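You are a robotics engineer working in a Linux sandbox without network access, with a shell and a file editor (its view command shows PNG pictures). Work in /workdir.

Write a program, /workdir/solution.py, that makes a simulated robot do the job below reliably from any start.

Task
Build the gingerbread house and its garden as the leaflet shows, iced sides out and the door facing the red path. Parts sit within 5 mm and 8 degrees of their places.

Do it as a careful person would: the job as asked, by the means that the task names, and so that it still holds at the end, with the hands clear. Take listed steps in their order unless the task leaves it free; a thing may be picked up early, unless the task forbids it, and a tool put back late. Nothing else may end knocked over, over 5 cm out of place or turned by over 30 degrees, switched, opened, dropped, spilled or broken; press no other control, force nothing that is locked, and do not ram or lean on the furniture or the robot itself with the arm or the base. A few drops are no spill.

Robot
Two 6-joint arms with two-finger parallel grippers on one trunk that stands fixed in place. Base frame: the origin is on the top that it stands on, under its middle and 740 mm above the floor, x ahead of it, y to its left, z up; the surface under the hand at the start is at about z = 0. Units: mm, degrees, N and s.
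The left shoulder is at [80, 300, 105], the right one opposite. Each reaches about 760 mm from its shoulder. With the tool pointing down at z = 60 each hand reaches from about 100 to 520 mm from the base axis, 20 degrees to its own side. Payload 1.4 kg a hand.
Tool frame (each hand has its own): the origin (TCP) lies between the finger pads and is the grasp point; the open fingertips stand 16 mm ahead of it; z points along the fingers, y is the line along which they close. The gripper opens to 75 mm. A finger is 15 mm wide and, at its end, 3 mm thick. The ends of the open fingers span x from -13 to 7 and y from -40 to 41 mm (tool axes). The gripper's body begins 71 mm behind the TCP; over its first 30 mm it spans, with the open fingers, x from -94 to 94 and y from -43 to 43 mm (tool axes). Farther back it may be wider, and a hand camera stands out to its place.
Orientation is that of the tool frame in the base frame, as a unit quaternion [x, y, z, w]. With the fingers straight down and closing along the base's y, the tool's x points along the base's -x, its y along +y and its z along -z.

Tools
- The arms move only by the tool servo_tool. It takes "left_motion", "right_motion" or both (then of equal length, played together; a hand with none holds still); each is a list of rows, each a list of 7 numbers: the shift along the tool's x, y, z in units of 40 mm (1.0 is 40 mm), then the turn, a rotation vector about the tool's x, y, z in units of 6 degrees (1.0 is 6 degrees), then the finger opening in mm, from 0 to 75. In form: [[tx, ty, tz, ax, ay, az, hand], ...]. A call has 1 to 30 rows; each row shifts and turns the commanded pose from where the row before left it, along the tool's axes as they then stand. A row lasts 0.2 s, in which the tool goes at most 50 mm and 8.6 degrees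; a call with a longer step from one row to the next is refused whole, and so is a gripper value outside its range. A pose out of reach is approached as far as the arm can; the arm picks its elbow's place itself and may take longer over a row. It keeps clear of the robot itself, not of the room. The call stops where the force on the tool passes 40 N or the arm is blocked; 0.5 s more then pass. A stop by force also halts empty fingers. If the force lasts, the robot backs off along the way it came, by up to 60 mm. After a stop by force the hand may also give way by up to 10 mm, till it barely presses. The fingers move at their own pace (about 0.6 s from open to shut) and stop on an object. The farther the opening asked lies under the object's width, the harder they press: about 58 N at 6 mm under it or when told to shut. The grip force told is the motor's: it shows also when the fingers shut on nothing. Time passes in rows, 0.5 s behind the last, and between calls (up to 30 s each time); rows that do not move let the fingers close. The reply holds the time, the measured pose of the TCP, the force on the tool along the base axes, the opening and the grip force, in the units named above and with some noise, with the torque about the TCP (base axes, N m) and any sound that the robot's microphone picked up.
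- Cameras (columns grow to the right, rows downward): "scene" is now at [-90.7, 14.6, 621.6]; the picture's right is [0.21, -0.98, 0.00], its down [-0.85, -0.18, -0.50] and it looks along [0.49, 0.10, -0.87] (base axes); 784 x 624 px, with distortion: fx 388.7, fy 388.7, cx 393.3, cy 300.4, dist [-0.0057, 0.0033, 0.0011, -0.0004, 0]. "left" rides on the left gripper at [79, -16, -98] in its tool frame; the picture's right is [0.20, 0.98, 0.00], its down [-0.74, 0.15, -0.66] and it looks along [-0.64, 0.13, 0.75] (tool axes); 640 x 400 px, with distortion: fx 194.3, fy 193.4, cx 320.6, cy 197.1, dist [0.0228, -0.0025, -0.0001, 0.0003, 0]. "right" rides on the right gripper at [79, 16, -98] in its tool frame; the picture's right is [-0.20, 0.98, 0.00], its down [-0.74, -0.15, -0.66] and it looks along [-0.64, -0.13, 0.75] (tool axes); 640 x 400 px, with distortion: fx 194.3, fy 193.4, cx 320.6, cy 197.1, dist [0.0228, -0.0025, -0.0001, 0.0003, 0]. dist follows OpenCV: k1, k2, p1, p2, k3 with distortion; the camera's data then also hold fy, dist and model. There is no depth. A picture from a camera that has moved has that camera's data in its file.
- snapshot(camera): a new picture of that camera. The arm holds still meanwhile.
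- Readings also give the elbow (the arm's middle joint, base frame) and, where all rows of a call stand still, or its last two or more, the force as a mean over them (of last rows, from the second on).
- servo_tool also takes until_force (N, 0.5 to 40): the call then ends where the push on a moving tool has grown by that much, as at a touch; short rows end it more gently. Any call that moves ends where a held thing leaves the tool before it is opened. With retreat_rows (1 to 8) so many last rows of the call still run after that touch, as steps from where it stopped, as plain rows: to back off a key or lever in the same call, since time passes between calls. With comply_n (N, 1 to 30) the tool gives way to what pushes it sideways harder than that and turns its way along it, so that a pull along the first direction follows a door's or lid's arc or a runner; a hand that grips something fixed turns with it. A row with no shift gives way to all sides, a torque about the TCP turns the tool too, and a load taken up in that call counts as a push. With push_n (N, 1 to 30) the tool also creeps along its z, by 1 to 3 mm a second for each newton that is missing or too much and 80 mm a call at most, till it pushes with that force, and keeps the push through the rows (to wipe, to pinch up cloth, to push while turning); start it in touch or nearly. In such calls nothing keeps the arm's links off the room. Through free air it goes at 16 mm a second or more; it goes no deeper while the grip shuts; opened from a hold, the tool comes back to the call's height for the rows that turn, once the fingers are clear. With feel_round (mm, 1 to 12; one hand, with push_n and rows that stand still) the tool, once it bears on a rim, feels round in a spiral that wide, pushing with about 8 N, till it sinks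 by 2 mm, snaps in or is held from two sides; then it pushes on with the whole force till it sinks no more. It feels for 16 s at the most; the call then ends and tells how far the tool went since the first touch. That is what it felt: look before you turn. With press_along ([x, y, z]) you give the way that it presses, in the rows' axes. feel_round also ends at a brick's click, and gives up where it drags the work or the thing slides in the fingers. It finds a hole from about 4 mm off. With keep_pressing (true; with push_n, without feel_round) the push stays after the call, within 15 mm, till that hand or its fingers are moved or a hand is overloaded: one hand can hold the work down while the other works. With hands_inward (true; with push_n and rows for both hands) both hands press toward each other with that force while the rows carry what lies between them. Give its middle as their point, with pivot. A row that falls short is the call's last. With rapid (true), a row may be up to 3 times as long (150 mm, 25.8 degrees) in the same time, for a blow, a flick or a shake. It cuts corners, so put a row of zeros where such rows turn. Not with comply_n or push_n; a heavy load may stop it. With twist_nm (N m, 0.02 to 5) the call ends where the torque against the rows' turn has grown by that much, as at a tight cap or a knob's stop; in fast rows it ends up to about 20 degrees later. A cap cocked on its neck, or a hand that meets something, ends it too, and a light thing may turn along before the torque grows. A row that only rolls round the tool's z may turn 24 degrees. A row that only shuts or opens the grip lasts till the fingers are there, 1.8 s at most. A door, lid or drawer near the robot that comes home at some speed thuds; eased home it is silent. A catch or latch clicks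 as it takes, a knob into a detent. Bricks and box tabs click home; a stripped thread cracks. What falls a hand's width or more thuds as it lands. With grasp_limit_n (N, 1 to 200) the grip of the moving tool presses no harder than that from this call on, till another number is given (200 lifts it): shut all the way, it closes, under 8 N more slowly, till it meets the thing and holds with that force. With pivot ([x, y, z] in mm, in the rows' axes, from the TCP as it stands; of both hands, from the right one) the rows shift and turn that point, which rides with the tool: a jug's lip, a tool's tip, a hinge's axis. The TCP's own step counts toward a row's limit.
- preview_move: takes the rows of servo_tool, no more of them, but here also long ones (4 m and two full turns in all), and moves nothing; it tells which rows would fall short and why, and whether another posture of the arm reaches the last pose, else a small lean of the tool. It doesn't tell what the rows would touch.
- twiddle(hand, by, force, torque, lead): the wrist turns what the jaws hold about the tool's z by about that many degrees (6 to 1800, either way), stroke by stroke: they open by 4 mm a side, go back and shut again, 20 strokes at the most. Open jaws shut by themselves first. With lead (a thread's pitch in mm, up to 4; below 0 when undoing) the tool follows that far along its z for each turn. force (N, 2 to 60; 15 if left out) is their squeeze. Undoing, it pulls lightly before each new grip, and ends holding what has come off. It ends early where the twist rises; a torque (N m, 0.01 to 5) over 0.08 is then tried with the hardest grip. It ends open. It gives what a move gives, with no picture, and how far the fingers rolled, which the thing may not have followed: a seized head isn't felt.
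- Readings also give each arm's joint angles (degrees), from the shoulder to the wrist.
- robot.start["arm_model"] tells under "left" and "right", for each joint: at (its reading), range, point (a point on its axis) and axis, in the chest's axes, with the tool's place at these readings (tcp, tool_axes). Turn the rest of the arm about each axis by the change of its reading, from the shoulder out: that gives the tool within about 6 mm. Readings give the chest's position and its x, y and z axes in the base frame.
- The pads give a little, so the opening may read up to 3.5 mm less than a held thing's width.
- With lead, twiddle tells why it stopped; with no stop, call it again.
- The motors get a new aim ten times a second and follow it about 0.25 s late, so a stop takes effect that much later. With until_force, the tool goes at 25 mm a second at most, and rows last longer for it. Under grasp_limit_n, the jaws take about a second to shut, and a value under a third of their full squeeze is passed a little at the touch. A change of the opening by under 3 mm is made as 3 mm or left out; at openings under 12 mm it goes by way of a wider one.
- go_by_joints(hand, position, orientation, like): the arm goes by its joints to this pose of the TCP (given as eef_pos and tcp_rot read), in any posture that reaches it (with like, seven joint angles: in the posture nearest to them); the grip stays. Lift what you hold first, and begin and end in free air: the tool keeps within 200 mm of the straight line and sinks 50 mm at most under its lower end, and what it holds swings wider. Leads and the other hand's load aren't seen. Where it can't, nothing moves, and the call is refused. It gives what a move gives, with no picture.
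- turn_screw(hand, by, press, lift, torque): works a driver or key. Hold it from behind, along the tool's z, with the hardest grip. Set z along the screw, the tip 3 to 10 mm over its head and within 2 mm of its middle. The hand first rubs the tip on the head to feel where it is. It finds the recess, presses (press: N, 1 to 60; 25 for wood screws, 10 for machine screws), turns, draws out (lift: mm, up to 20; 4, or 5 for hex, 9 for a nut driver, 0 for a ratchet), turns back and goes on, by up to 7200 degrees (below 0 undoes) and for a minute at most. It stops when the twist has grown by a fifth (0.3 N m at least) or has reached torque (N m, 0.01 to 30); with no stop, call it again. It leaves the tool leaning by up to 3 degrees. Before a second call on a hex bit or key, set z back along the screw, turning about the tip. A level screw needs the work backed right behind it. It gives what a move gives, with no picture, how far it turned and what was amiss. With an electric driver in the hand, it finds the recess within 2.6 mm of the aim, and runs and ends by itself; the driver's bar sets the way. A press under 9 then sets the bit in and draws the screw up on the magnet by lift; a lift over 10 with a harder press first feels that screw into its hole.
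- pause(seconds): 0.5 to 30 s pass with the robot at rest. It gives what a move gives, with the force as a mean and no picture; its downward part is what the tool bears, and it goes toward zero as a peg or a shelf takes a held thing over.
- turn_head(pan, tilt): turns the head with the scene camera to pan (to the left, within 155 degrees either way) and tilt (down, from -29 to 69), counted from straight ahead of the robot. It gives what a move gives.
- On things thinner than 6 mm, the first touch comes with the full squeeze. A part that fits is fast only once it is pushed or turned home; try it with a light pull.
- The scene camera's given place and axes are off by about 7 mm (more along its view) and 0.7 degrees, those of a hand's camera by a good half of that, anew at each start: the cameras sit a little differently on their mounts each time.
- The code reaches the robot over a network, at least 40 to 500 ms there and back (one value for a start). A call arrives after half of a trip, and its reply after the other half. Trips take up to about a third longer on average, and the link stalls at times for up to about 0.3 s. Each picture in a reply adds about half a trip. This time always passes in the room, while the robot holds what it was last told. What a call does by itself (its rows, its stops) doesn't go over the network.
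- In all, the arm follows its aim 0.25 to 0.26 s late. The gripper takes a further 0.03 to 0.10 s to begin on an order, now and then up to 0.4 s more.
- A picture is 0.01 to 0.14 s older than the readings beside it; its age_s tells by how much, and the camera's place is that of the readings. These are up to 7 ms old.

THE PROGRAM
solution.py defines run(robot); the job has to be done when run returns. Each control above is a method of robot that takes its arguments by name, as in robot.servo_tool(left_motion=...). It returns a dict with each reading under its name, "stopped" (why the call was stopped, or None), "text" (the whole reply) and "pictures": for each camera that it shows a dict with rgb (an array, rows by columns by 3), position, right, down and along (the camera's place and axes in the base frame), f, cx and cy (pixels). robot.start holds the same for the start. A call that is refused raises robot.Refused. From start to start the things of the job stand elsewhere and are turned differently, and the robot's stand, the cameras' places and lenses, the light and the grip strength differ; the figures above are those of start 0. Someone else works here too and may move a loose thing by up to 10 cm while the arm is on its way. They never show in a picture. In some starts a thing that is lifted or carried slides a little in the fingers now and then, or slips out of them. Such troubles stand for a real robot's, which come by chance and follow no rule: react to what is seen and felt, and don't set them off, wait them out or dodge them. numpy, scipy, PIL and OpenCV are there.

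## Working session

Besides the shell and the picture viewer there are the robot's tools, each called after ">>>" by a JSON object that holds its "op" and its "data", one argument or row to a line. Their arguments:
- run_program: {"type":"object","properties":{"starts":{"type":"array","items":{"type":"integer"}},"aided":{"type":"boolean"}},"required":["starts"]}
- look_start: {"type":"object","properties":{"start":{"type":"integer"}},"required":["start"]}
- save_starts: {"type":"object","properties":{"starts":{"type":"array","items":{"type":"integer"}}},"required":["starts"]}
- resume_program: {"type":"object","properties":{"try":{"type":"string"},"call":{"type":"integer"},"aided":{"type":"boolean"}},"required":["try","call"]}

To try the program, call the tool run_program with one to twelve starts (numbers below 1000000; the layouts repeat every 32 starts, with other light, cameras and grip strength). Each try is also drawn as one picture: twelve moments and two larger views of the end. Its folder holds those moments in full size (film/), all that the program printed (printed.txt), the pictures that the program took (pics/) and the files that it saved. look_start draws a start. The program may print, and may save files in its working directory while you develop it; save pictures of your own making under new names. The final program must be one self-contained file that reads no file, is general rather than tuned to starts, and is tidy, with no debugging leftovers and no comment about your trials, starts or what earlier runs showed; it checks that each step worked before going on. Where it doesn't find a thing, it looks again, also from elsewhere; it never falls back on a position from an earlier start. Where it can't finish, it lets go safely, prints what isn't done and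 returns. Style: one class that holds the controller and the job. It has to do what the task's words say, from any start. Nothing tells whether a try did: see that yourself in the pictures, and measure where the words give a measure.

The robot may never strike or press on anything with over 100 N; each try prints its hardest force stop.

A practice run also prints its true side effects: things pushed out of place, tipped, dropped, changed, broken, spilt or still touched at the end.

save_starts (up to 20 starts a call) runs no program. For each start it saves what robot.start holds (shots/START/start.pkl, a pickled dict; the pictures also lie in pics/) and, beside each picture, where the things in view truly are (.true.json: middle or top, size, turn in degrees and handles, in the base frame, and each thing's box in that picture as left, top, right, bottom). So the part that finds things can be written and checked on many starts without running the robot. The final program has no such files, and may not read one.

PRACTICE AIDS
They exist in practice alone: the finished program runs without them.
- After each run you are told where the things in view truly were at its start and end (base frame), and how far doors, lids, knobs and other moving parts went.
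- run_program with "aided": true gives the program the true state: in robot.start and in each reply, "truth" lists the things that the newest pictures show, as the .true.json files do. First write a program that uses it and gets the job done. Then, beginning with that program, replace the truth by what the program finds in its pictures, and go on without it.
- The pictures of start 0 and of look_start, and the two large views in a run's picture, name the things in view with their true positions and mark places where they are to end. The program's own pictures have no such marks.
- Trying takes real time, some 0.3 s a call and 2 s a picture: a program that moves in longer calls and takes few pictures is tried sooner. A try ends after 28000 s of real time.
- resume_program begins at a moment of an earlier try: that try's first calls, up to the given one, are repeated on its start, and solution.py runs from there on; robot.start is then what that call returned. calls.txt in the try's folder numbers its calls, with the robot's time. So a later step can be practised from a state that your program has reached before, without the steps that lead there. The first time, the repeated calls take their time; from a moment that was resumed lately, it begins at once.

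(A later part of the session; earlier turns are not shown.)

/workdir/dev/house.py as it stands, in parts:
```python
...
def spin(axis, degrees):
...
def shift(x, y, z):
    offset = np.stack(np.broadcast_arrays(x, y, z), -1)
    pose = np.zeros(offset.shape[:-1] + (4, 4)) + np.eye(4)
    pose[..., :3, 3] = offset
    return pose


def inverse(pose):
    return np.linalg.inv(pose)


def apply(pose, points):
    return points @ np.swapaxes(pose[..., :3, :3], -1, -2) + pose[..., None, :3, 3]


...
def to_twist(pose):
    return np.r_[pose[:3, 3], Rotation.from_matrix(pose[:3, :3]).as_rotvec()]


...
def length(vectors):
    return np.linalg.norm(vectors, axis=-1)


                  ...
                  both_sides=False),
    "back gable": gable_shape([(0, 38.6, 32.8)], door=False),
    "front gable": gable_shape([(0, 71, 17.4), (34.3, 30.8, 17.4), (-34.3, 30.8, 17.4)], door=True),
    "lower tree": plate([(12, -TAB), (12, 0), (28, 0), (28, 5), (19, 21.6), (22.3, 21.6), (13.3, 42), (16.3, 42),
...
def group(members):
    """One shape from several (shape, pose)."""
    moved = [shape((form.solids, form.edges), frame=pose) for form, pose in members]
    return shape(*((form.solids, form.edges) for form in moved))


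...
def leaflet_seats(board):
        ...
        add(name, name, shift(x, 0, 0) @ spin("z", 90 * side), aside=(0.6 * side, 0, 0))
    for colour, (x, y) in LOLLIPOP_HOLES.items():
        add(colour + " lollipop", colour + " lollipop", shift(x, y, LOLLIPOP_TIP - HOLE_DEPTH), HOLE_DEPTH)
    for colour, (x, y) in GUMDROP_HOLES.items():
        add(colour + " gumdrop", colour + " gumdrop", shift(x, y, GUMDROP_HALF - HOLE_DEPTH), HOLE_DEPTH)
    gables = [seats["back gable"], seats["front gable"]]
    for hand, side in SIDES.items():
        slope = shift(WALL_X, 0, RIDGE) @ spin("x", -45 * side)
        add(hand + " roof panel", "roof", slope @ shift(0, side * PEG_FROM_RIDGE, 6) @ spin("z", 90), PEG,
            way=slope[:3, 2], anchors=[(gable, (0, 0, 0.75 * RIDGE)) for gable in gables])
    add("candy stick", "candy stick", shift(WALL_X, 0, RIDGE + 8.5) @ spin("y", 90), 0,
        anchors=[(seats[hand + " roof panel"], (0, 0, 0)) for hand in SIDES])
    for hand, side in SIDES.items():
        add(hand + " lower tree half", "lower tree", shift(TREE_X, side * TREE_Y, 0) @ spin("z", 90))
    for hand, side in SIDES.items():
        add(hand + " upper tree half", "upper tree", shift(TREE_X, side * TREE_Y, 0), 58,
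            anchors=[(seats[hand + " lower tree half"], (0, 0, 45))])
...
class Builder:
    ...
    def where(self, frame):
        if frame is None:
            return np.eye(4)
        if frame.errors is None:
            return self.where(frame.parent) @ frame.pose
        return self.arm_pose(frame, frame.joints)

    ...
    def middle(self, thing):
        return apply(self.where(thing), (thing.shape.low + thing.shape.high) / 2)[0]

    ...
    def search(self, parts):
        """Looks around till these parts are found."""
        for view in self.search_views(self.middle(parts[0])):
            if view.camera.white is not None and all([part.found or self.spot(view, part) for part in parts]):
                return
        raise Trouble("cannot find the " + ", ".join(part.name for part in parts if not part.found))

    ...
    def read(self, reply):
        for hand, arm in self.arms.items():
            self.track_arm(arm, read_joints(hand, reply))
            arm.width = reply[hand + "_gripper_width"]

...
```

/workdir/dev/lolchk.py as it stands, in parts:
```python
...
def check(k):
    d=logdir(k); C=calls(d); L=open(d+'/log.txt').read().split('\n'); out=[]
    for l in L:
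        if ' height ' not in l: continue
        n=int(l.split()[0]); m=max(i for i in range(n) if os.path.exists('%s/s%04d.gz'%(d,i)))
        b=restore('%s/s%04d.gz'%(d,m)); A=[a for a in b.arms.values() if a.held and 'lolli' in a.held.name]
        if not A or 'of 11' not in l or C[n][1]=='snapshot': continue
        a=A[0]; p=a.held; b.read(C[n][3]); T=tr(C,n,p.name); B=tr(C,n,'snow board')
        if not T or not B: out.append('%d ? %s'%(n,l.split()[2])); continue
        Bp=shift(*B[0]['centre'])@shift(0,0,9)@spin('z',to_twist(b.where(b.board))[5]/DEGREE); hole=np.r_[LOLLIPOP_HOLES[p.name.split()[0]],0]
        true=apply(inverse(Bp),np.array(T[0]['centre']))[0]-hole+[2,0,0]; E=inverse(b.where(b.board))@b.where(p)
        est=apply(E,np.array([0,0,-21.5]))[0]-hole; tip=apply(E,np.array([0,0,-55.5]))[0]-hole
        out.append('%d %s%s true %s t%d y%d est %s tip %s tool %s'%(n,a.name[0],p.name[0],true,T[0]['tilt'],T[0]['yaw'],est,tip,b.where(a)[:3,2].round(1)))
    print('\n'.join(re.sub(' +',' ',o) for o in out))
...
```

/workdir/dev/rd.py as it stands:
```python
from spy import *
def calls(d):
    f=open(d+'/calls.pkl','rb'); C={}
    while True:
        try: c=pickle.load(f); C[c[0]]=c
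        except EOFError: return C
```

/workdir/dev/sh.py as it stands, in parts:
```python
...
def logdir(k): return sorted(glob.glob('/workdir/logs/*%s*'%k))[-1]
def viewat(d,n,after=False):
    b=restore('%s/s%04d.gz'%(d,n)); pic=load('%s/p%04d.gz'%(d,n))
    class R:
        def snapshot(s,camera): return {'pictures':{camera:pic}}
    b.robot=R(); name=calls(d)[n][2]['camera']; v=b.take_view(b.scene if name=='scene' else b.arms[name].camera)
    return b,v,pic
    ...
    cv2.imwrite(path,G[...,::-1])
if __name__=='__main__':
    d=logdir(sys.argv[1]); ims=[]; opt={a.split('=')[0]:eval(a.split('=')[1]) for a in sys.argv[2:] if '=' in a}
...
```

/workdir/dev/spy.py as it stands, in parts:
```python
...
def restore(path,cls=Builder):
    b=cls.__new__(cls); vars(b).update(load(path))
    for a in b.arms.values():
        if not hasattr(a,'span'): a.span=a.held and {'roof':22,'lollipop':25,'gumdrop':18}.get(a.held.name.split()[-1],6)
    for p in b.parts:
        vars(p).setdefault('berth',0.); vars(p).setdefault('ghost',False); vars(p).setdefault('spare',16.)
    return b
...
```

View /tmp/v.png

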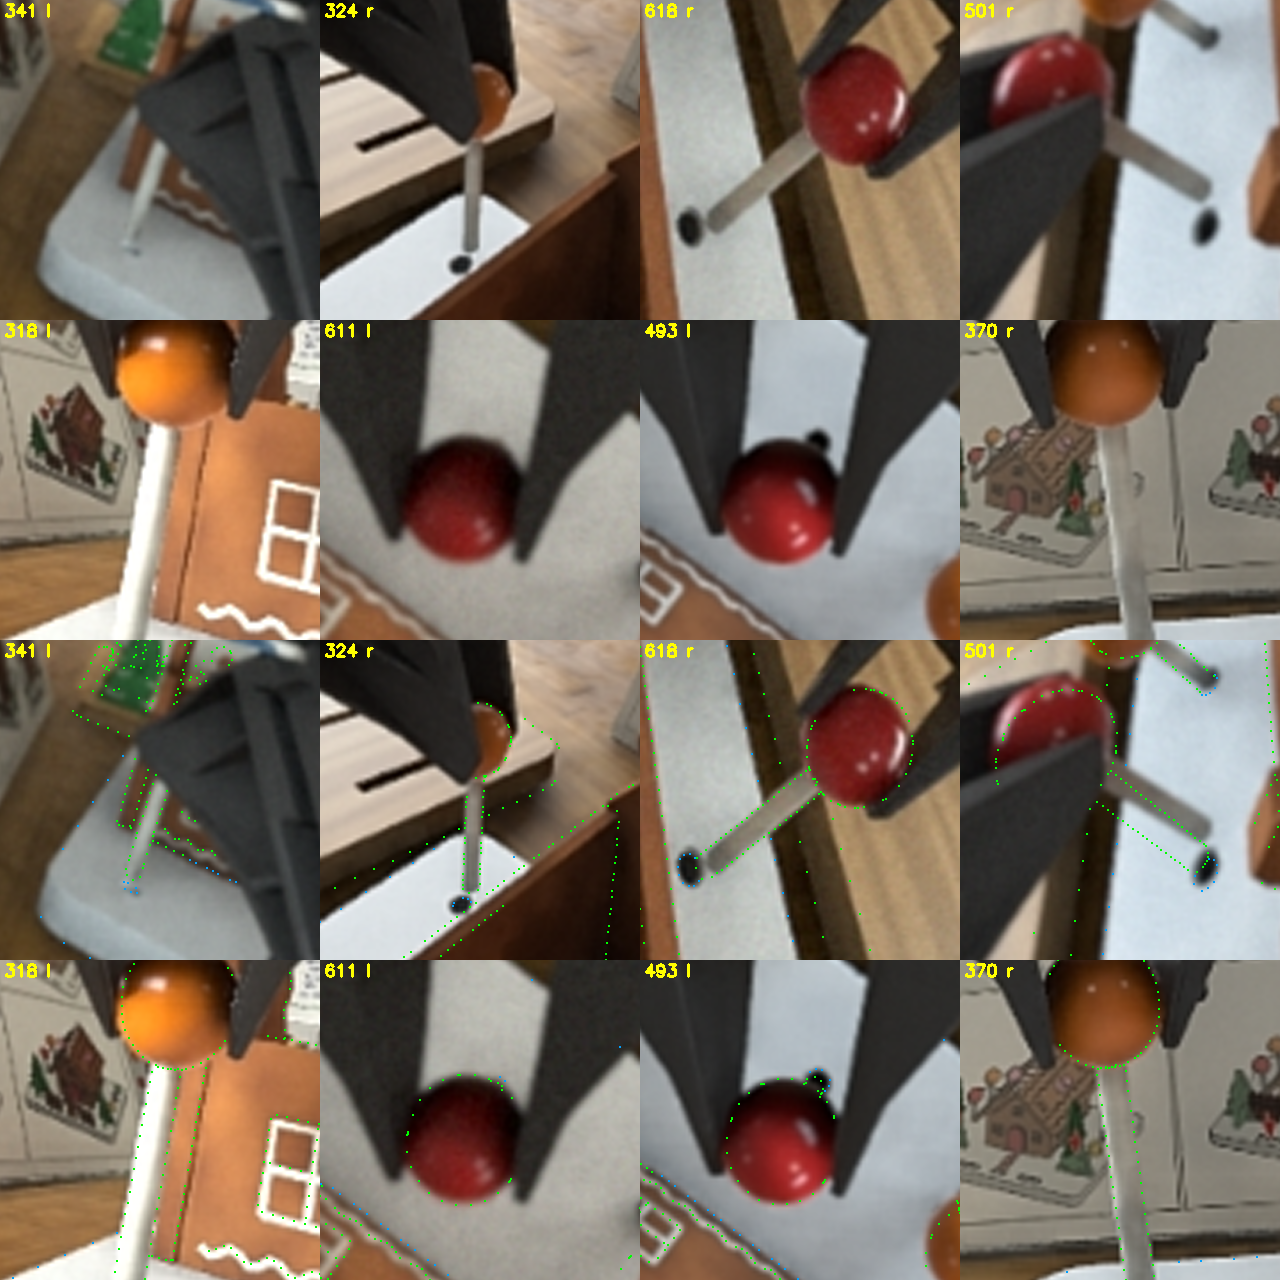

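```bash
cd /workdir/dev; cat > roofpress.py <<'E'
from sh import *
import re
def tr(C,n,name): return [t for t in C[n][3].get('truth') or [] if t['name']==name]
def check(k,lo=0,hi=9999):
    d=logdir(k); C=calls(d); L=open(d+'/log.txt').read().split('\n'); out=[]
    for l in L:
        if ' height ' not in l: continue
        n=int(l.split()[0])
        if not lo<=n<=hi or C[n][1]=='snapshot' or 'of 0' in l: continue
        m=max(i for i in range(n) if os.path.exists('%s/s%04d.gz'%(d,i)))
        b=restore('%s/s%04d.gz'%(d,m)); A=[a for a in b.arms.values() if a.held and 'roof' in a.held.name]
        if not A: continue
        a=A[0]; p=a.held; b.read(C[n][3]); B=tr(C,n,'snow board'); T=tr(C,n,'roof panel')
        if not T or not B: out.append('%d ?'%n); continue
        Bp=shift(*B[0]['centre'])@shift(0,0,9)@spin('z',to_twist(b.where(b.board))[5]/DEGREE)
        R=min(T,key=lambda t:length(t['centre']-b.middle(p))); true=apply(inverse(Bp),np.array(R['centre']))[0]+[2,0,0]
        E=inverse(b.where(b.board))@b.where(p); est=apply(E,np.array([0,0,6.5]))[0]; s=np.sign(est[1]); ax=spin('x',-45*s)[:3,:3]
        f=lambda x:(x-[WALL_X,0,RIDGE])@ax-[0,s*47,12.5]
        G=[(g,t) for g in ('back gable','front gable') for t in tr(C,n,g)]
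        out.append('%d %s%s h%s true %s t%d y%.0f est %s jaw %.1f '%(n,a.name[0],'LR'[int(s<0)],re.search(r'\[.*?\]',l).group(),f(true),R['tilt'],(R['yaw']-B[0]['yaw']+90)%180-90,f(est),(inverse(b.where(b.board))@b.where(a))[0,1])+' '.join('%s t%d %.1f/%.1f'%(g[0],t['tilt'],apply(inverse(Bp),np.array(t['centre']))[0,0]+2-GABLE_X[g[0]=='f']+2*(-1)**(g[0]=='b'),
            apply(inverse(b.where(b.board))@b.where([q for q in b.parts if q.name==g][0]),np.array([0,0,51.]))[0,0]-GABLE_X[g[0]=='f']) for g,t in G))
    print('\n'.join(re.sub(r'\[ ','[',re.sub(' +',' ',o)) for o in out))
if __name__=='__main__':
    for k in sys.argv[1:]: print(k); check(*[k.split(':')[0]]+[int(x) for x in k.split(':')[1:]])
E
python roofpress.py 7697:650:950 7732:480:1040 7721 7712 7717
```

```text
7697:650:950
690 lL h[6.6 7.2] true [1.9 -0. 7.6] t44 y1 est [1.3 -1.5 6.9] jaw -1.0 b t1 -0.9/0.1 f t1 1.0/0.6
691 lL h[3.8 5. ] true [1.9 -1.5 4.8] t43 y2 est [2.1 -2.6 4.4] jaw -1.0 b t1 -1.9/0.1 f t1 1.0/0.6
707 lL h[7.9 9.3] true [3.7 0.8 9.8] t44 y1 est [1.5 -0.7 9.5] jaw -1.0 b t0 -0.9/-3.5 f t0 1.0/2.3
712 lL h[6.4 7.3] true [5.7 -0.6 8.4] t43 y1 est [3.8 -1.9 7.9] jaw -1.0 b t1 0.1/-3.5 f t1 1.0/2.5
713 lL h[4.7 5.8] true [4.7 -1.3 6.3] t43 y2 est [2.8 -2.9 6.3] jaw -1.0 b t0 -0.9/-3.5 f t1 1.1/2.5
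724 lL h[13.1 13.4] true [3.5 5. 15.5] t45 y0 est [1.8 4.3 14.6] jaw -1.0 b t0 -0.9/-3.6 f t0 1.0/4.5
725 lL h[7.4 8.8] true [6.5 3.7 11.3] t45 y0 est [4.1 2.9 9.4] jaw -1.0 b t0 -0.9/-3.6 f t0 1.0/4.5
726 lL h[6. 8.5] true [7.6 -0.6 11.3] t44 y0 est [5.2 -1.7 8.7] jaw -1.0 b t0 -0.9/-3.6 f t1 1.1/4.5
737 lL h[12.9 12.8] true [4.5 0.8 16.9] t45 y0 est [2. 0.1 15.6] jaw -1.0 b t0 -0.9/-3.7 f t0 1.0/5.3
738 lL h[6.8 7.7] true [6.6 -0.6 11.3] t45 y1 est [3.9 -1.4 10. ] jaw -1.0 b t0 -0.9/-3.7 f t0 1.0/5.3
739 lL h[5.2 7.5] true [6.6 -0.6 11.3] t44 y1 est [3.3 -1.7 9.1] jaw -1.0 b t0 -0.9/-3.7 f t1 0.0/5.3
750 lL h[12.7 12.7] true [1.6 4.3 13.3] t45 y0 est [0.1 1.9 13.7] jaw -1.0 b t0 -0.9/-3.6 f t0 1.0/0.2
751 lL h[8.2 9.6] true [2.7 0.8 9.8] t44 y1 est [0.6 -1.7 9.9] jaw -1.0 b t0 -0.9/-3.6 f t1 0.1/0.2
761 lL h[13.3 13.1] true [3.6 2.2 12.7] t44 y0 est [2.1 0.9 13.9] jaw -1.0 b t0 -0.9/-3.6 f t0 1.0/1.6
762 lL h[7.7 8.9] true [4.7 -1.3 9.1] t43 y2 est [2.5 -2.8 9.1] jaw -1.0 b t0 -0.9/-3.6 f t0 1.1/1.6
772 lL h[13.5 13.9] true [2.4 5. 15.5] t45 y0 est [0.3 5.2 14.6] jaw -1.0 b t0 -0.9/-3.6 f t0 1.0/1.3
773 lL h[7. 8.4] true [4.6 2.2 9.9] t45 y1 est [2. 1.9 8.6] jaw -1.0 b t0 -0.9/-3.6 f t0 1.0/1.3
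774 lL h[5.1 6.4] true [4.7 -3.4 8.5] t42 y3 est [2.2 -4.4 6.7] jaw -1.0 b t0 -0.9/-3.6 f t3 0.1/1.3
784 lL h[11.1 11.2] true [1.7 -2.1 14. ] t45 y0 est [-1.1 -2.3 12. ] jaw -1.0 b t0 -0.9/-3.6 f t0 1.0/1.4
785 lL h[6.6 7. ] true [3.7 -3.5 9.8] t43 y2 est [1.3 -4.9 7.6] jaw -1.0 b t0 -0.9/-3.6 f t0 1.0/1.4
786 lL h[4.2 4.7] true [4.7 -2.7 7.7] t42 y5 est [2.3 -3.5 5.3] jaw -1.0 b t0 0.1/-3.6 f t1 1.1/1.4
843 lL h[6.6 7.9] true [4.1 0.6 8.2] t46 y-1 est [2. 0.1 7.4] jaw 1.0 b t0 -0.9/-0.1 f t0 1.0/1.4
844 lL h[3.8 5.2] true [5.1 1.3 6.1] t49 y-1 est [2.8 0.4 4.7] jaw 1.0 b t0 -0.9/-0.1 f t1 0.0/1.4
860 lL h[7.9 9. ] true [3.2 -0.2 8.9] t46 y0 est [1.3 -0.6 7.6] jaw 1.0 b t0 -0.9/-0.3 f t0 1.0/-1.0
870 lL h[7.9 8.9] true [2.2 -0.2 8.9] t46 y1 est [0.7 -0.5 7.8] jaw 1.0 b t0 -0.9/-0.3 f t0 1.0/-0.9
880 lL h[13. 12.9] true [1.3 1.9 12.4] t45 y0 est [-0.4 1.8 12. ] jaw 1.0 b t1 -0.9/-0.4 f t0 1.0/-0.8
881 lL h[7.8 9.1] true [2.3 2.6 8.8] t48 y-2 est [0.9 2.1 7.6] jaw 1.0 b t0 -0.9/-0.4 f t0 1.0/-0.8
891 lL h[14. 13.6] true [1.2 -2.3 13.8] t45 y0 est [-0.6 -2.6 12.7] jaw 1.0 b t0 -0.9/-0.5 f t0 1.0/-0.8
892 lL h[8.7 9.9] true [3.2 -3. 10.3] t45 y0 est [1.3 -3.7 8.2] jaw 1.0 b t0 -0.9/-0.5 f t0 1.0/-0.8
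907 lL h[13. 13.2] true [1. 1.3 13.2] t45 y0 est [-0.8 -0.1 12.1] jaw 1.0 b t0 -0.9/-0.5 f t0 1.0/-0.7
908 lL h[8.3 9.3] true [1.1 -0.1 8.9] t45 y-1 est [-0.9 -1.3 7.8] jaw 1.0 b t1 -0.9/-0.5 f t0 1.0/-0.7
918 lL h[14.2 14.6] true [2. -0.8 13.9] t45 y0 est [1.4 -1.4 13.4] jaw 1.0 b t0 -0.9/-0.5 f t0 1.0/-0.7
919 lL h[8.5 9.4] true [3.1 0.6 9.6] t46 y-1 est [1.3 -0.3 7.9] jaw 1.0 b t0 -0.9/-0.5 f t0 1.0/-0.7
929 lL h[13.7 13.6] true [1. 4.1 13.2] t45 y0 est [0.1 3.2 12.7] jaw 1.0 b t0 -0.9/-0.5 f t0 1.0/-0.7
930 lL h[9.2 10.6] true [2. 5.5 10.3] t47 y-1 est [0.7 4.5 8.9] jaw 1.0 b t0 -0.9/-0.5 f t0 1.0/-0.7
940 lL h[12.7 12.5] true [0. -4.4 11.8] t45 y-1 est [-0.3 -4.5 11.9] jaw 1.0 b t0 -0.9/-0.5 f t0 1.0/-0.6
941 lL h[9.1 9.4] true [1. -2.2 9.6] t45 y0 est [0.4 -3.6 8.5] jaw 1.0 b t0 -0.9/-0.5 f t0 0.0/-0.6
7732:480:1040
519 lL h[6.2 7. ] true [0.8 -0.9 6.8] t45 y-1 est [-0.1 -2. 6.2] jaw -1.0 b t0 -0.9/0.4 f t2 3.0/0.4
520 lL h[3.4 4.8] true [0.8 -2.3 5.4] t44 y-1 est [-0.1 -3.3 3.8] jaw -1.0 b t1 -0.9/0.4 f t2 3.0/0.4
533 lL h[6.6 8.9] true [2.8 -2.3 8.2] t44 y-1 est [2.4 -4.1 7.6] jaw -1.0 b t0 -0.9/-0.4 f t1 0.9/0.1
543 lL h[6. 7.] true [3.6 -0.1 8.9] t45 y0 est [2.6 -1.4 7. ] jaw -1.0 b t0 -0.9/-0.3 f t1 0.9/2.0
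544 lL h[3.9 5.1] true [4.6 -0.1 6.1] t45 y1 est [3.3 -2. 5. ] jaw -1.0 b t0 -0.9/-0.3 f t1 -0.1/2.0
554 lL h[12.6 12.7] true [3.8 3.4 15.3] t46 y-1 est [2.2 2.9 13.7] jaw -1.0 b t0 -0.9/-0.3 f t0 1.0/3.0
555 lL h[5.4 6.5] true [4.6 1.3 8.9] t47 y-1 est [3.2 0.8 7. ] jaw -1.0 b t0 0.1/-0.3 f t1 0.9/3.0
556 lL h[3.1 4.4] true [3.6 -0.1 7.5] t47 y-1 est [3.1 -0.5 4.7] jaw -1.0 b t0 0.1/-0.3 f t1 -0.1/3.0
562 lL h[12.4 12.1] true [2.7 0.7 15.4] t46 y-1 est [0.9 -0.6 13.1] jaw -1.0 b t0 0.1/-0.3 f t0 1.0/3.3
563 lL h[5. 5.7] true [3.6 -0.8 9.7] t45 y0 est [1.4 -1.8 6.2] jaw -1.0 b t0 0.1/-0.3 f t1 0.9/3.3
564 lL h[3.6 4.5] true [3.5 -0.8 8.3] t45 y1 est [2. -1.9 4.9] jaw -1.0 b t0 0.1/-0.3 f t1 0.9/3.3
577 lL h[12.8 12.3] true [-0.3 2.1 12.6] t45 y-1 est [-1.4 0.9 13.5] jaw -1.0 b t0 0.1/-0.4 f t0 1.0/2.4
578 lL h[6.7 7.3] true [1.6 0.7 8.3] t46 y-1 est [-0.8 -1. 8. ] jaw -1.0 b t1 -1.9/-0.4 f t1 -0.1/2.4
579 lL h[4.3 5.3] true [3.5 -0.8 5.4] t46 y-1 est [2.1 -2.4 5.7] jaw -1.0 b t0 -0.9/-0.4 f t1 0.9/2.4
587 lL h[12.6 12.6] true [4.7 2. 15.3] t46 y-1 est [2.7 1.6 13.5] jaw -1.0 b t0 -0.9/-0.5 f t0 1.0/3.3
588 lL h[5.7 6.2] true [5.6 0.6 9.6] t46 y0 est [3.8 0. 7. ] jaw -1.0 b t0 0.1/-0.5 f t0 0.9/3.3
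589 lL h[3.1 4. ] true [4.6 -0.1 7.5] t46 y-1 est [2.9 -1.8 4.6] jaw -1.0 b t0 -0.9/-0.5 f t1 -0.1/3.3
595 lL h[12.8 12.9] true [2.7 4.9 15.4] t46 y-1 est [1.4 4.9 13.9] jaw -1.0 b t0 -0.9/-0.5 f t0 1.0/3.8
596 lL h[5.9 6.8] true [4.6 4.2 10.4] t47 y-1 est [2.2 4. 7.5] jaw -1.0 b t0 0.1/-0.5 f t0 0.9/3.8
597 lL h[2.8 3.5] true [4.5 -0.1 7.6] t48 y-2 est [2.4 -1. 4.3] jaw -1.0 b t0 0.1/-0.5 f t1 0.9/3.8
608 lL h[13.7 13.7] true [4.6 -2.2 16.8] t46 y0 est [2. -2.2 15.4] jaw -1.0 b t0 0.1/-0.6 f t0 1.0/4.3
609 lL h[6.4 6.8] true [5.5 -3.6 11.1] t45 y0 est [3. -4. 8.2] jaw -1.0 b t0 0.1/-0.6 f t0 1.0/4.3
610 lL h[3.2 3.8] true [4.4 -1.5 7.6] t44 y1 est [2.2 -2.9 5.1] jaw -1.0 b t0 0.1/-0.6 f t1 -0.1/4.3
680 lL h[5.3 5.7] true [3.6 -0.1 7.5] t43 y1 est [2.3 -1.2 6.7] jaw -1.0 b t0 0.1/-0.7 f t0 0.9/2.2
681 lL h[2.8 4. ] true [4.6 -0.8 5.4] t43 y2 est [2.3 -1.9 4.6] jaw -1.0 b t0 0.1/-0.7 f t1 0.9/2.2
696 lL h[6.2 7. ] true [4.5 1.3 7.6] t44 y-1 est [2.9 -0.3 8.5] jaw -1.0 b t0 0.1/-0.7 f t1 0.9/4.2
697 lL h[3.4 4.5] true [5.5 -0.1 6.1] t44 y0 est [2.9 -1.9 5.8] jaw -1.0 b t0 0.1/-0.7 f t1 0.9/4.2
707 lL h[5.5 5.8] true [5.6 0.6 8.2] t44 y1 est [3.1 -0.5 7.2] jaw -1.0 b t0 0.1/-0.7 f t0 0.9/4.9
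708 lL h[3.7 4.8] true [5.5 -0.8 6.8] t44 y1 est [3.6 -2.2 5.8] jaw -1.0 b t0 0.1/-0.7 f t1 0.9/4.9
718 lL h[13. 12.7] true [2.7 4.2 16.1] t45 y0 est [0.5 4.4 14.9] jaw -1.0 b t0 0.1/-0.8 f t0 1.0/4.9
719 lL h[5.9 7. ] true [6.6 3.4 11.1] t45 y-1 est [3.4 2.4 8.5] jaw -1.0 b t0 0.1/-0.8 f t0 0.9/4.9
720 lL h[3.3 4.5] true [7.5 -0.1 7.5] t44 y0 est [4.3 -1.4 5.8] jaw -1.0 b t1 0.1/-0.8 f t1 0.9/4.9
730 lL h[11.9 11.8] true [3.8 -0.1 14.6] t45 y-1 est [1. -0.8 13.5] jaw -1.0 b t0 0.1/-0.8 f t0 1.0/4.7
731 lL h[5.9 6.8] true [4.7 -1.6 8.9] t44 y0 est [2.1 -2.8 8. ] jaw -1.0 b t0 0.1/-0.8 f t0 0.9/4.7
732 lL h[3.6 5. ] true [5.6 -2.3 6.8] t44 y1 est [3.5 -3. 6. ] jaw -1.0 b t0 0.1/-0.8 f t1 0.9/4.7
748 lL h[13. 13.3] true [-0.3 -0.1 11.8] t45 y-1 est [-2.6 -0.7 13.2] jaw -1.0 b t0 0.1/-0.8 f t0 1.0/-1.1
749 lL h[8.8 10.4] true [1.6 -3.6 9.7] t44 y0 est [-0.4 -4.5 9.6] jaw -1.0 b t0 -0.9/-0.8 f t1 0.9/-1.1
758 lL h[12.8 13.1] true [3.8 -1.6 13.1] t45 y0 est [2.1 -1.2 12.5] jaw -1.0 b t0 -0.9/-1.0 f t0 1.0/-0.9
759 lL h[7.3 8.1] true [4.6 -3. 7.5] t44 y2 est [2.2 -3.7 7.2] jaw -1.0 b t0 -0.9/-1.0 f t0 0.9/-0.9
760 lL h[5. 6.2] true [4.6 -4.4 6.1] t42 y2 est [1.8 -5. 5.1] jaw -1.0 b t0 -0.9/-1.0 f t1 0.9/-0.9
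771 lL h[12.6 12.7] true [1.9 4.1 11.8] t45 y0 est [-0.5 4. 11.5] jaw -1.0 b t0 -0.9/-1.2 f t0 1.0/-0.9
772 lL h[7.8 8.6] true [2.7 -0.8 8.2] t44 y0 est [0.5 -0.7 7. ] jaw -1.0 b t0 -0.9/-1.2 f t0 0.9/-0.9
773 lL h[5.2 5.9] true [5.6 -2.3 5.3] t43 y0 est [3.3 -3.1 4.4] jaw -1.0 b t0 0.1/-1.2 f t1 1.9/-0.9
784 lL h[12.9 13.2] true [1.7 -4.4 13.2] t46 y-1 est [-1.1 -5.9 11.6] jaw -1.0 b t0 0.1/-1.6 f t0 1.0/-0.9
785 lL h[7.7 8.7] true [4.7 -4.4 8.9] t42 y2 est [1.5 -6.5 6.9] jaw -1.0 b t0 0.1/-1.6 f t0 0.9/-0.9
786 lL h[5.8 7. ] true [6.7 -3. 7.4] t42 y3 est [3.6 -4.8 5.1] jaw -1.0 b t0 0.1/-1.6 f t1 1.9/-0.9
838 lL h[5.7 6.8] true [3.8 0.5 8.2] t47 y-1 est [2.6 0.6 8. ] jaw -1.0 b t0 0.1/-0.9 f t1 -0.1/2.2
839 lL h[3.2 4.2] true [3.8 1.2 6. ] t47 y-1 est [2.5 0.5 5.4] jaw -1.0 b t0 0.1/-0.9 f t2 -0.1/2.2
850 lL h[6.3 7.8] true [4.9 1.2 8.8] t47 y-1 est [4.3 0.2 9. ] jaw -1.0 b t0 0.1/0.1 f t1 0.9/2.4
851 lL h[3.4 4.6] true [5.9 0.4 5.2] t45 y-1 est [5. -1. 5.9] jaw -1.0 b t0 -0.9/0.1 f t1 -0.1/2.4
862 lL h[5.5 6.4] true [3.9 -0.2 8.8] t45 y0 est [3. -0.2 7.2] jaw -1.0 b t0 -0.9/0.3 f t1 0.9/2.7
863 lL h[2.4 3.1] true [4.8 -0.2 6. ] t45 y0 est [3.6 -0.9 4. ] jaw -1.0 b t0 -0.9/0.3 f t1 0.9/2.7
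869 lL h[12.8 13.1] true [4.1 3.3 15.2] t46 y-1 est [2.9 2.7 13.4] jaw -1.0 b t0 -0.9/0.2 f t0 1.0/2.7
870 lL h[5.4 6.2] true [5. 2.6 8.8] t47 y-2 est [3.8 1.9 6.4] jaw -1.0 b t0 0.1/0.2 f t1 0.9/2.7
871 lL h[2.3 3.2] true [4.9 0.5 6.7] t48 y-3 est [3.8 -0.4 3.3] jaw -1.0 b t0 0.1/0.2 f t1 -0.1/2.7
877 lL h[12.2 12.4] true [4. -0.2 14.5] t46 y-1 est [2.5 0.3 13.4] jaw -1.0 b t0 0.1/0.1 f t0 1.0/2.7
878 lL h[4.9 5.8] true [4.8 -1.6 8.8] t45 y0 est [2.6 -1.4 6.4] jaw -1.0 b t0 0.1/0.1 f t1 0.9/2.7
879 lL h[2.2 3.2] true [5.8 -1. 6.7] t44 y1 est [3.6 -1.2 3.8] jaw -1.0 b t0 0.1/0.1 f t1 0.9/2.7
894 lL h[12.9 12.7] true [0.9 2. 13.9] t45 y-1 est [-0.5 2.3 14.2] jaw -1.0 b t0 0.1/-0.1 f t0 1.0/4.8
895 lL h[5.3 5.7] true [2.8 1.3 7.5] t46 y-1 est [0.9 -0.2 6.9] jaw -1.0 b t1 -0.9/-0.1 f t1 0.9/4.8
896 lL h[2.9 3.8] true [3.7 0.5 5.3] t45 y-1 est [2.8 -0.7 4.8] jaw -1.0 b t0 0.1/-0.1 f t1 0.9/4.8
904 lL h[12.6 12.7] true [5. 1.2 15.9] t46 y-1 est [3.2 1.6 14.1] jaw -1.0 b t0 0.1/-0.2 f t0 1.0/4.9
905 lL h[5.2 5.8] true [7.8 0.5 9.5] t45 y0 est [5.5 0.1 6.9] jaw -1.0 b t1 0.1/-0.2 f t0 0.9/4.9
906 lL h[2.2 2.7] true [5.8 -0.2 7.4] t44 y0 est [4. -0.8 3.9] jaw -1.0 b t0 0.1/-0.2 f t2 -0.1/4.9
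914 lL h[13. 13.1] true [4. 5.5 17.4] t46 y-1 est [2.1 5.8 14.6] jaw -1.0 b t0 0.1/-0.3 f t0 1.0/5.0
915 lL h[5.9 6.9] true [4.8 4.1 11.7] t47 y-1 est [2.9 3.6 7.9] jaw -1.0 b t0 0.1/-0.3 f t0 1.0/5.0
916 lL h[2.2 2.8] true [5.7 1.2 7.5] t46 y-4 est [3.4 0.2 4.1] jaw -1.0 b t0 0.1/-0.3 f t1 0.9/5.0
924 lL h[13.9 14.1] true [4.8 -3.7 18.1] t46 y-1 est [2. -3.9 15. ] jaw -1.0 b t0 0.1/-0.4 f t0 1.0/5.2
925 lL h[4.9 5.2] true [5.7 -3.7 9.6] t43 y1 est [2.6 -4.7 6.1] jaw -1.0 b t0 -0.9/-0.4 f t0 1.0/5.2
926 lL h[2.3 2.5] true [5.7 -1.6 7.4] t44 y1 est [3.1 -2.4 3.5] jaw -1.0 b t0 0.1/-0.4 f t1 0.9/5.2
980 lL h[3.3 3.5] true [-0.2 -0.9 3.9] t44 y-1 est [-1. -2.3 2.5] jaw -0.7 b t1 -0.9/-0.5 f t0 1.0/-0.9
981 lL h[-0.5 -0.5] true [-0.3 -0.9 -0.3] t45 y-1 est [-1.2 -1.8 -1.3] jaw -0.7 b t1 -1.9/-0.5 f t0 1.0/-0.9
1026 rR h[4. 3.9] true [-0.7 -0.2 3.6] t45 y-1 est [-1.1 -0. 5. ] jaw -0.5 b t1 -1.9/-0.4 f t0 1.0/-0.5
1027 rR h[0. -0.2] true [0.4 -0.2 -0.6] t45 y-1 est [-0.4 0.5 0.9] jaw -0.5 b t1 -0.9/-0.4 f t0 1.0/-0.5
7721
628 lL h[8. 8.4] true [2.2 -2. 9.8] t45 y0 est [0.8 -2.9 8.2] jaw 1.0 b t1 -0.9/-0.3 f t0 1.0/-0.1
629 lL h[4.7 5.1] true [2.2 -2. 7. ] t44 y1 est [1. -2.2 4.8] jaw 1.0 b t1 -1.9/-0.3 f t0 1.0/-0.1
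640 lL h[8.4 8.9] true [3.2 -2.8 9.1] t44 y2 est [1.8 -3.5 8.5] jaw 1.0 b t0 -0.9/-0.1 f t0 1.0/-0.2
647 lL h[9.3 9.9] true [3.2 -3.4 9.8] t45 y1 est [0.9 -4.2 9.2] jaw 1.0 b t0 -0.9/-0.2 f t0 1.0/-0.2
657 lL h[13.8 13.9] true [1.3 0.1 13.4] t44 y1 est [0.6 0. 13.6] jaw 1.0 b t0 -0.9/-0.3 f t0 1.0/-0.1
658 lL h[9. 9.5] true [3.2 -2.1 9.8] t44 y2 est [1.8 -3. 8.9] jaw 1.0 b t0 -0.9/-0.3 f t0 1.0/-0.1
665 lL h[13.8 14.3] true [1.3 -4.2 13.4] t45 y0 est [1.4 -3.9 13.6] jaw 1.0 b t0 -0.9/-0.3 f t0 1.0/-0.1
666 lL h[9.7 10.8] true [3.2 -7. 10.5] t44 y2 est [1.8 -7.9 9.8] jaw 1.0 b t0 -0.9/-0.3 f t0 1.0/-0.1
681 lL h[13.6 14. ] true [0.2 -2. 12.7] t45 y0 est [-0.7 -1.7 13.2] jaw 1.0 b t0 -0.9/-0.1 f t0 1.0/-0.1
682 lL h[8.9 9.5] true [2.2 -4.1 9.1] t44 y2 est [0.4 -5.1 8.6] jaw 1.0 b t1 -1.9/-0.1 f t0 1.0/-0.1
689 lL h[13.7 14.2] true [3.2 -2. 12.7] t45 y0 est [2.1 -1.4 13. ] jaw 1.0 b t0 -0.9/-0.1 f t0 1.0/-0.0
690 lL h[9.9 10.6] true [4.1 -4.9 9.8] t44 y2 est [2.7 -5.6 9.3] jaw 1.0 b t0 -0.9/-0.1 f t0 1.0/-0.0
699 lL h[14. 14.4] true [2.3 2.2 12.6] t45 y0 est [1.7 2.3 13.8] jaw 1.0 b t0 -0.9/-0.1 f t0 1.0/0.0
700 lL h[10.1 10.9] true [3.3 -0.7 9.8] t45 y3 est [2.3 -0.3 10.1] jaw 1.0 b t0 -0.9/-0.1 f t1 1.0/0.0
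710 lL h[14.3 14.7] true [0.2 -6.2 12.7] t45 y0 est [0.1 -5.6 13.5] jaw 1.0 b t0 -0.9/-0.1 f t0 1.0/0.1
711 lL h[10.7 11.4] true [3.1 -10.5 9.8] t45 y3 est [2. -10.5 10.1] jaw 1.0 b t0 -0.9/-0.1 f t1 1.0/0.1
7712
686 lL h[9.5 10.6] true [8.9 6.7 11.5] t46 y0 est [5.2 1.5 14.6] jaw 0.7 b t0 -1.1/4.8 f t0 1.9/1.6
698 lL h[7.4 8.2] true [5.2 -1.6 7.5] t48 y-1 est [5.4 -1.8 8.1] jaw 0.7 b t2 -0.1/4.0 f t0 1.9/1.7
699 lL h[5.4 6.8] true [5.2 -0.9 6.8] t49 y-1 est [6.1 -2.1 6.4] jaw 0.7 b t2 0.9/4.0 f t0 1.9/1.7
709 lL h[7.5 8. ] true [2.9 -0.4 8.7] t48 y-1 est [3. -1.7 7.8] jaw 0.7 b t1 -1.2/4.0 f t0 1.9/1.7
710 lL h[5.3 7. ] true [6.2 -0.8 6.9] t50 y-1 est [5.6 -2. 6.2] jaw 0.7 b t2 0.9/4.0 f t0 1.9/1.7
721 lL h[12.7 12.6] true [2.1 3.8 12.8] t45 y0 est [2.4 2.4 12.5] jaw 0.7 b t0 -1.2/3.9 f t0 1.9/1.7
722 lL h[6.7 7.8] true [4.9 0.5 8.1] t51 y-1 est [5.3 -0.1 7. ] jaw 0.7 b t2 -0.1/3.9 f t0 1.9/1.7
723 lL h[5.6 7.6] true [6.2 -1.5 7.6] t51 y-1 est [5.8 -2.3 6.4] jaw 0.7 b t2 0.9/3.9 f t0 1.9/1.7
786 lL h[4.6 4.6] true [1.9 -2. 1.4] t44 y0 est [1.2 -3.2 3.5] jaw 0.7 b t0 -1.1/0.6 f t3 2.0/1.7
787 lL h[2.4 2.7] true [1.9 -0.6 -0.1] t45 y-1 est [2. -2.6 1.4] jaw 0.7 b t0 -1.1/0.6 f t3 2.9/1.7
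832 rR h[3. 2.7] true [3.2 -0.4 2.4] t45 y-1 est [1.8 -0.5 3.2] jaw 0.9 b t0 -1.1/-0.4 f t2 1.9/1.5
833 rR h[-0.2 0.2] true [3.8 1.1 -0.5] t45 y-1 est [2.4 0.6 0.3] jaw 0.9 b t0 -1.2/-0.4 f t3 2.7/1.5
7717
838 lL h[2.9 3.3] true [-0.4 -0.8 2.6] t45 y-1 est [-0. 0.7 3.4] jaw -0.9 b t2 -2.8/-0.2 f t0 1.5/0.6
839 lL h[-0.2 0.1] true [1.4 -0.3 0.3] t45 y-1 est [1.1 -0.5 0.3] jaw -0.9 b t1 -1.8/-0.2 f t1 2.4/0.6
881 rR h[7.6 7.4] true [1.8 1.7 7.4] t44 y-2 est [-0.7 1.7 7.4] jaw -1.0 b t1 -1.9/-0.3 f t0 0.9/1.2
882 rR h[5.6 5.5] true [2.1 3.1 6. ] t42 y-3 est [0.2 2.6 5.5] jaw -1.0 b t1 -1.9/-0.3 f t1 1.1/1.2
897 rR h[9.6 10.5] true [2.2 6.1 10.1] t44 y0 est [1.4 5.6 9.5] jaw -1.0 b t0 -1.6/-0.4 f t0 0.9/1.0
907 rR h[9.8 10.2] true [3.1 5.2 9.5] t43 y-1 est [1.4 3.8 9.8] jaw -1.0 b t0 -1.6/-0.6 f t0 0.9/1.1
916 rR h[14.3 14.2] true [-1.3 4.9 12.6] t45 y0 est [-1.8 3.6 13.5] jaw -1.0 b t0 -1.6/-0.7 f t0 0.8/1.1
917 rR h[4.7 5.4] true [1.4 2.6 3.6] t44 y0 est [0.3 1.9 4.3] jaw -1.0 b t0 -1.6/-0.7 f t2 2.9/1.1
918 rR h[1.3 1.4] true [1.7 1.9 0.1] t45 y0 est [-0.1 1.9 0.6] jaw -1.0 b t1 -1.6/-0.7 f t2 1.8/1.1
```

```bash
cd /workdir/dev; sed -n 105,293p ../src/2_shapes.py
```

```text
    edges = [moved_edges(spin("z", angle) @ UPRIGHT, np.concatenate([side, rings])) for angle in range(0, 360, 15)]
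    corner, field = distance_field(mirrored(profile))
    return [Record(frame=np.eye(4), corner=corner, field=field, span=None)], np.concatenate(edges)


def icing(lines, z):
    """White lines on the face at z, which looks away from z = 0."""
    traces = [trace(line, 2.5, closed=False) for line in lines]
    face = UP * np.sign(z)
    return [], np.concatenate([edge_samples(p + UP * z, t, face, face, LINE, "white", 2.5, n) for p, t, n in traces])


def shape(*pieces, frame=np.eye(4)):
    """Joins pieces (solids, edges), all moved by frame."""
    solids = [Record(**{**vars(solid), "frame": solid.frame @ inverse(frame)}) for piece in pieces for solid in piece[0]]
    edges = moved_edges(frame, np.concatenate([piece[1] for piece in pieces]))
    body = edges["point"][edges["kind"] != LINE]
    hull = body[np.sort(np.unique(np.round(body / 6), axis=0, return_index=True)[1])]
    return Record(solids=solids, edges=edges, hull=hull, low=body.min(0), high=body.max(0))


def surface_distance(form, points):
    """Signed distance of points, given in the shape's frame, from its surface."""
    nearest = np.full(points.shape[:-1], np.inf)
    for solid in form.solids:
        local = apply(solid.frame, points)
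        flat = local[..., :2] if solid.span else np.stack([length(local[..., :2]), local[..., 2]], -1)
        cells = (flat - solid.corner) / CELL
        inner = np.clip(cells, 0, np.array(solid.field.shape[::-1]) - 1)
        index = (inner + 0.5).astype(int)
        distance = solid.field[index[..., 1], index[..., 0]] + length(cells - inner) * CELL
        if solid.span:
            beyond = np.maximum(solid.span[0] - local[..., 2], local[..., 2] - solid.span[1])
            distance = np.where((distance > 0) & (beyond > 0), np.hypot(distance, beyond), np.maximum(distance, beyond))
        nearest = np.minimum(nearest, distance)
    return nearest


def blocks_sight(form, eye, points, depth):
    """Which points the shape hides from the eye (all in its frame); the sight line has to run that deep in it."""
    rays = eye - points
    reach = length(rays)
    rays = rays / reach[:, None] + 1e-9
    ends = (np.stack([form.low - 1, form.high + 1])[:, None] - points) / rays
    enter, leave = np.maximum(ends.min(0).max(1), 1.8), np.minimum(ends.max(0).min(1), reach)
    crossing = np.flatnonzero(enter < leave)
    hidden = np.zeros(len(points), bool)
    if len(crossing):
        ranges = np.linspace(enter[crossing], leave[crossing], 14)
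        hidden[crossing] = surface_distance(form, points[crossing] + ranges[..., None] * rays[crossing]).min(0) < -depth
    return hidden


def window(x, z, size):
    h = size / 2
    return [[(x + k, z - h), (x + k, z + h)] for k in (-h, 0, h)] + [[(x - h, z + k), (x + h, z + k)] for k in (-h, 0, h)]


def plate(half, colour, lines=(), both_sides=True):
    """A biscuit standing in the x-z plane with its shoulders at z = 0; its iced side looks along -y."""
    iced = [icing(lines, z) for z in ((3.3, -3.3) if both_sides else (3.3,)) if len(lines)]
    return shape(prism(mirrored(half), -3, 3, colour), *iced, frame=UPRIGHT)


def jaw_shape(opening):
    """The edges of both fingers' front halves, in the tool frame."""
    z, rear, inner, outer = FINGER[:5].T
    front = np.full(5, FINGER_FRONT)
    corners = [np.c_[x, y + opening / 2, z] for x, y in ((rear, inner), (front, inner), (front, outer), (rear, outer))]
    edges = []
    for k in range(4):
        ring = [corner[k:k + 2] for corner in corners]
        normals = [unit(np.cross(b[0] - a[0], a[0] - a[1])) for a, b in zip(ring, ring[1:] + ring[:1])]
        for j in range(3):
            points = np.linspace(*ring[j], 11)[1:-1]
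            edges.append(edge_samples(points, unit(points[1] - points[0]), normals[j - 1], normals[j], OUTLINE, "black", 2))
    tip = np.linspace(corners[1][0], corners[2][0], 5)[1:-1]
    edges = np.concatenate(edges + [edge_samples(tip, (0, 1, 0), UP, (1, 0, 0), FOLD, "black", 2)])
    return shape(([], edges), ([], moved_edges(np.diag([1.0, -1, 1, 1]), edges)))


TAB, PEG = 11.0, 11.0
BOARD_TOP, TRAY_TOP = 18.0, 16.0
RIDGE, PEG_FROM_RIDGE = 115.0, 47.0
GABLE_X, WALL_X, WALL_Y, FRONT_X = (88.9, -30.0), 29.45, 51.7, -88.9
TREE_X, TREE_Y, FENCE_Y = -50.7, 106.5, 52.4
LOLLIPOP_HOLES = {"orange": (76.5, 108.0), "red": (21.7, 108.1)}
GUMDROP_HOLES = {"green": (84.0, -110.1), "purple": (44.1, -110.1), "yellow": (4.2, -110.1)}
BALL, LOLLIPOP_TIP, GUMDROP_HALF = 12.5, 55.5, 14.5


def board_shape():
    slots = [box(x, 0, 7.6, 72) for x in GABLE_X] + [box(FRONT_X, 0, 7.6, 22)]
    for s in (1, -1):
        slots += [box(WALL_X, s * WALL_Y, 62, 7.6), box(TREE_X, s * TREE_Y, 7.6, 26), box(FRONT_X, s * FENCE_Y, 7.6, 36)]
    slots += [arc(x, y, 3.6, 0, 330, 12) for x, y in LOLLIPOP_HOLES.values()]
    slots += [arc(x, y, 9.5) for x, y in GUMDROP_HOLES.values()]
    solids, edges = prism(box(0, 0, 211, 275, 15), -BOARD_TOP, 0, "white", slots, bevel=1.0, step=2.5)
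    rim = np.maximum(np.abs(edges["point"][:, 0]) - 100, np.abs(edges["point"][:, 1]) - 130) > 0
    edges["kind"][rim], edges["step"][rim] = OUTLINE, 0.8
    stripes = [trace(box(x, 0, 9, 18), 3) for x in (-46, -60, -74)]
    path = np.concatenate([edge_samples(p, t, UP, UP, MARK, "red", 3, n) for p, t, n in stripes])
    return shape((solids, edges), ([], path))


def gable_shape(windows, door):
    peg = [(8.3, 0), (8.3, 7), (6, PEG), (-6, PEG), (-8.3, 7), (-8.3, 0)]
    peg = [(0.7071 * (PEG_FROM_RIDGE + a + b), RIDGE - 0.7071 * (PEG_FROM_RIDGE + a - b)) for a, b in peg]
    half = [(35, -TAB), (35, 0), (55, 0), (55, RIDGE - 55), *peg, (0, RIDGE)]
    eaves = [(x - 9.3 * k, z + 9.3 * k) for k in range(5) for x, z in ((46.3, 59.0), (41.6, 59.8))] + [(0, 105)]
    lines = [line for spot in windows for line in window(*spot)] + [mirrored(eaves)]
    if door:
        lines.append([(15.5, 3), *arc(0, 28.3, 15.5, 0, 180, 7), (-15.5, 3)])
    return plate(half, "ginger", lines, both_sides=False)


def roof_shape():
    """Lies in the x-y plane with its long side along y, and its knob's foot at the origin."""
    y = np.linspace(-72, 72, 61)
    waves = [np.c_[s * (x + 2.9 * np.cos(y * 2 * np.pi / 19.3)), y] for x in (18.8, 36) for s in (1, -1)]
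    return shape(prism(box(0, 0, 94, 158, 5), -6, 0, "ginger", [box(0, s * 59.5, 18, 9) for s in (1, -1)], step=3),
                 lathe([(0, -1), (11, -1), (11, 17.5), (10.2, 18.6), (0, 18.6)], "pink"), icing(waves, 0.3))


def lollipop_shape(colour):
    """Stands along z, with the middle of its ball at the origin."""
    return shape(lathe(arc(0, 0, BALL, -90, 90, 13).clip([0, -99]), colour),
                 lathe([(0, -LOLLIPOP_TIP), (3.1, -LOLLIPOP_TIP), (3.1, -BALL), (0, -BALL)], "white"))


def gumdrop_shape(colour):
    return shape(lathe([(0, -14.5), (8, -14.5), (9, -13.5), (9, 5.2), (8.5, 9.3), (7, 12.6), (4.7, 14.1), (0, 14.5)], colour))


def pair(line):
    return [line, np.multiply(line, (-1, 1))]


def boughs(*spots):
    return [[(x - 4.5, z + 1.3), (x, z - 1.3), (x + 4.5, z + 1.3)] for x, z in spots]


SHAPES = {
    "board": board_shape(),
    "tray": shape(prism(box(0, 0, 300, 256, 10), -TRAY_TOP, 0, "wood", step=8)),
    "wall": plate([(30, -TAB), (30, 0), (55.5, 0), (55.5, 59)], "ginger",
                  window(25.2, 28.9, 23) + window(-25.2, 28.9, 23) + [[(5.3 * k, 8.2 - 3.4 * (k % 2)) for k in range(-9, 10)]],
                  both_sides=False),
    "back gable": gable_shape([(0, 38.6, 32.8)], door=False),
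    "front gable": gable_shape([(0, 71, 17.4), (34.3, 30.8, 17.4), (-34.3, 30.8, 17.4)], door=True),
    "lower tree": plate([(12, -TAB), (12, 0), (28, 0), (28, 5), (19, 21.6), (22.3, 21.6), (13.3, 42), (16.3, 42),
                         (11, 58.3), (5.7, 58.3), (4.1, 54.5), (4.1, 30)], "green",
                        boughs((12, 26.8), (-12, 26.8)) + pair([(22, 8.7), (12.3, 6.7), (6.5, 9.7)])),
    "upper tree": plate([(4.1, 30.8), (4.1, 3), (6, 0), (28, 0), (28, 6), (18.6, 22.3), (22.3, 22.3), (13.3, 42.7),
                         (16.5, 42.7), (7.8, 62.3), (10.3, 62.3), (0, 82)], "green",
                        boughs((12, 27), (-12, 27), (0, 66))),
    "fence": plate([(17, -TAB), (17, 0), (24, 0), (24, 26), (18, 34.3), (12, 26.5), (6, 34.3), (0, 26.5)], "ginger",
                   [[(x, 4), (x, 28.5)] for x in (-18, -6, 6, 18)] + [[(-22, 14), (22, 14)]]),
    "man": plate([(10, -TAB), (10, 0), (15.5, 0), (16, 5), (9.3, 19), (9.3, 24), (17.5, 23.5), (20, 28), (17, 33.5),
                  *arc(0, 44.5, 9.2, -50, 90, 8).clip([0, 0])], "ginger",
                 pair([(16, 24.5), (16, 31)]) + pair([(0, 39.6), (2.2, 39.8), (4.4, 42)])),
    "roof": roof_shape(),
    "leaflet": shape(prism([(0, 0), (300, 0), (300, 275), (158, 275)], -226, 226, "white", step=30), frame=UPRIGHT),
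    "basket": shape(prism(box(0, 0, 280, 360), 0, 85, "white", step=30)),
    "cloths": shape(prism(box(0, 0, 260, 300), 0, 55, "white", step=30)),
    "candy stick": shape(lathe([(0, -75), (4.5, -75), (6, -73), (6, 73), (4.5, 75), (0, 75)], "white")),
    **{colour + " lollipop": lollipop_shape(colour) for colour in LOLLIPOP_HOLES},
    **{colour + " gumdrop": gumdrop_shape(colour) for colour in GUMDROP_HOLES},
}

# What each tray holds, in the tray's frame.
STOCK = {
    "rack": [(form, shift(85, y, 0)) for form, y in (("front gable", 96), ("back gable", 32), ("wall", -32), ("wall", -96))],
    "tray": [("lower tree", shift(112, 96, 0)), ("lower tree", shift(112, 32, 0)), ("upper tree", shift(112, -32, -12)),
             ("upper tree", shift(112, -96, -12)), ("fence", shift(36, 96, 0)), ("fence", shift(36, 32, 0)),
             ("man", shift(36, -32, 0)), ("purple gumdrop", shift(-40, 32, 14.5)), ("green gumdrop", shift(-40, -32, 14.5)),
             ("candy stick", shift(-110, 0, 10) @ UPRIGHT)],
}
# What stands around the work, in the frame of the garden's tray.
SURROUNDINGS = {"leaflet": shift(168, 295, -TRAY_TOP), "basket": shift(40, -440, -TRAY_TOP),
                "cloths": shift(-235, -430, -TRAY_TOP)}


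def group(members):
    """One shape from several (shape, pose)."""
    moved = [shape((form.solids, form.edges), frame=pose) for form, pose in members]
    return shape(*((form.solids, form.edges) for form in moved))
```

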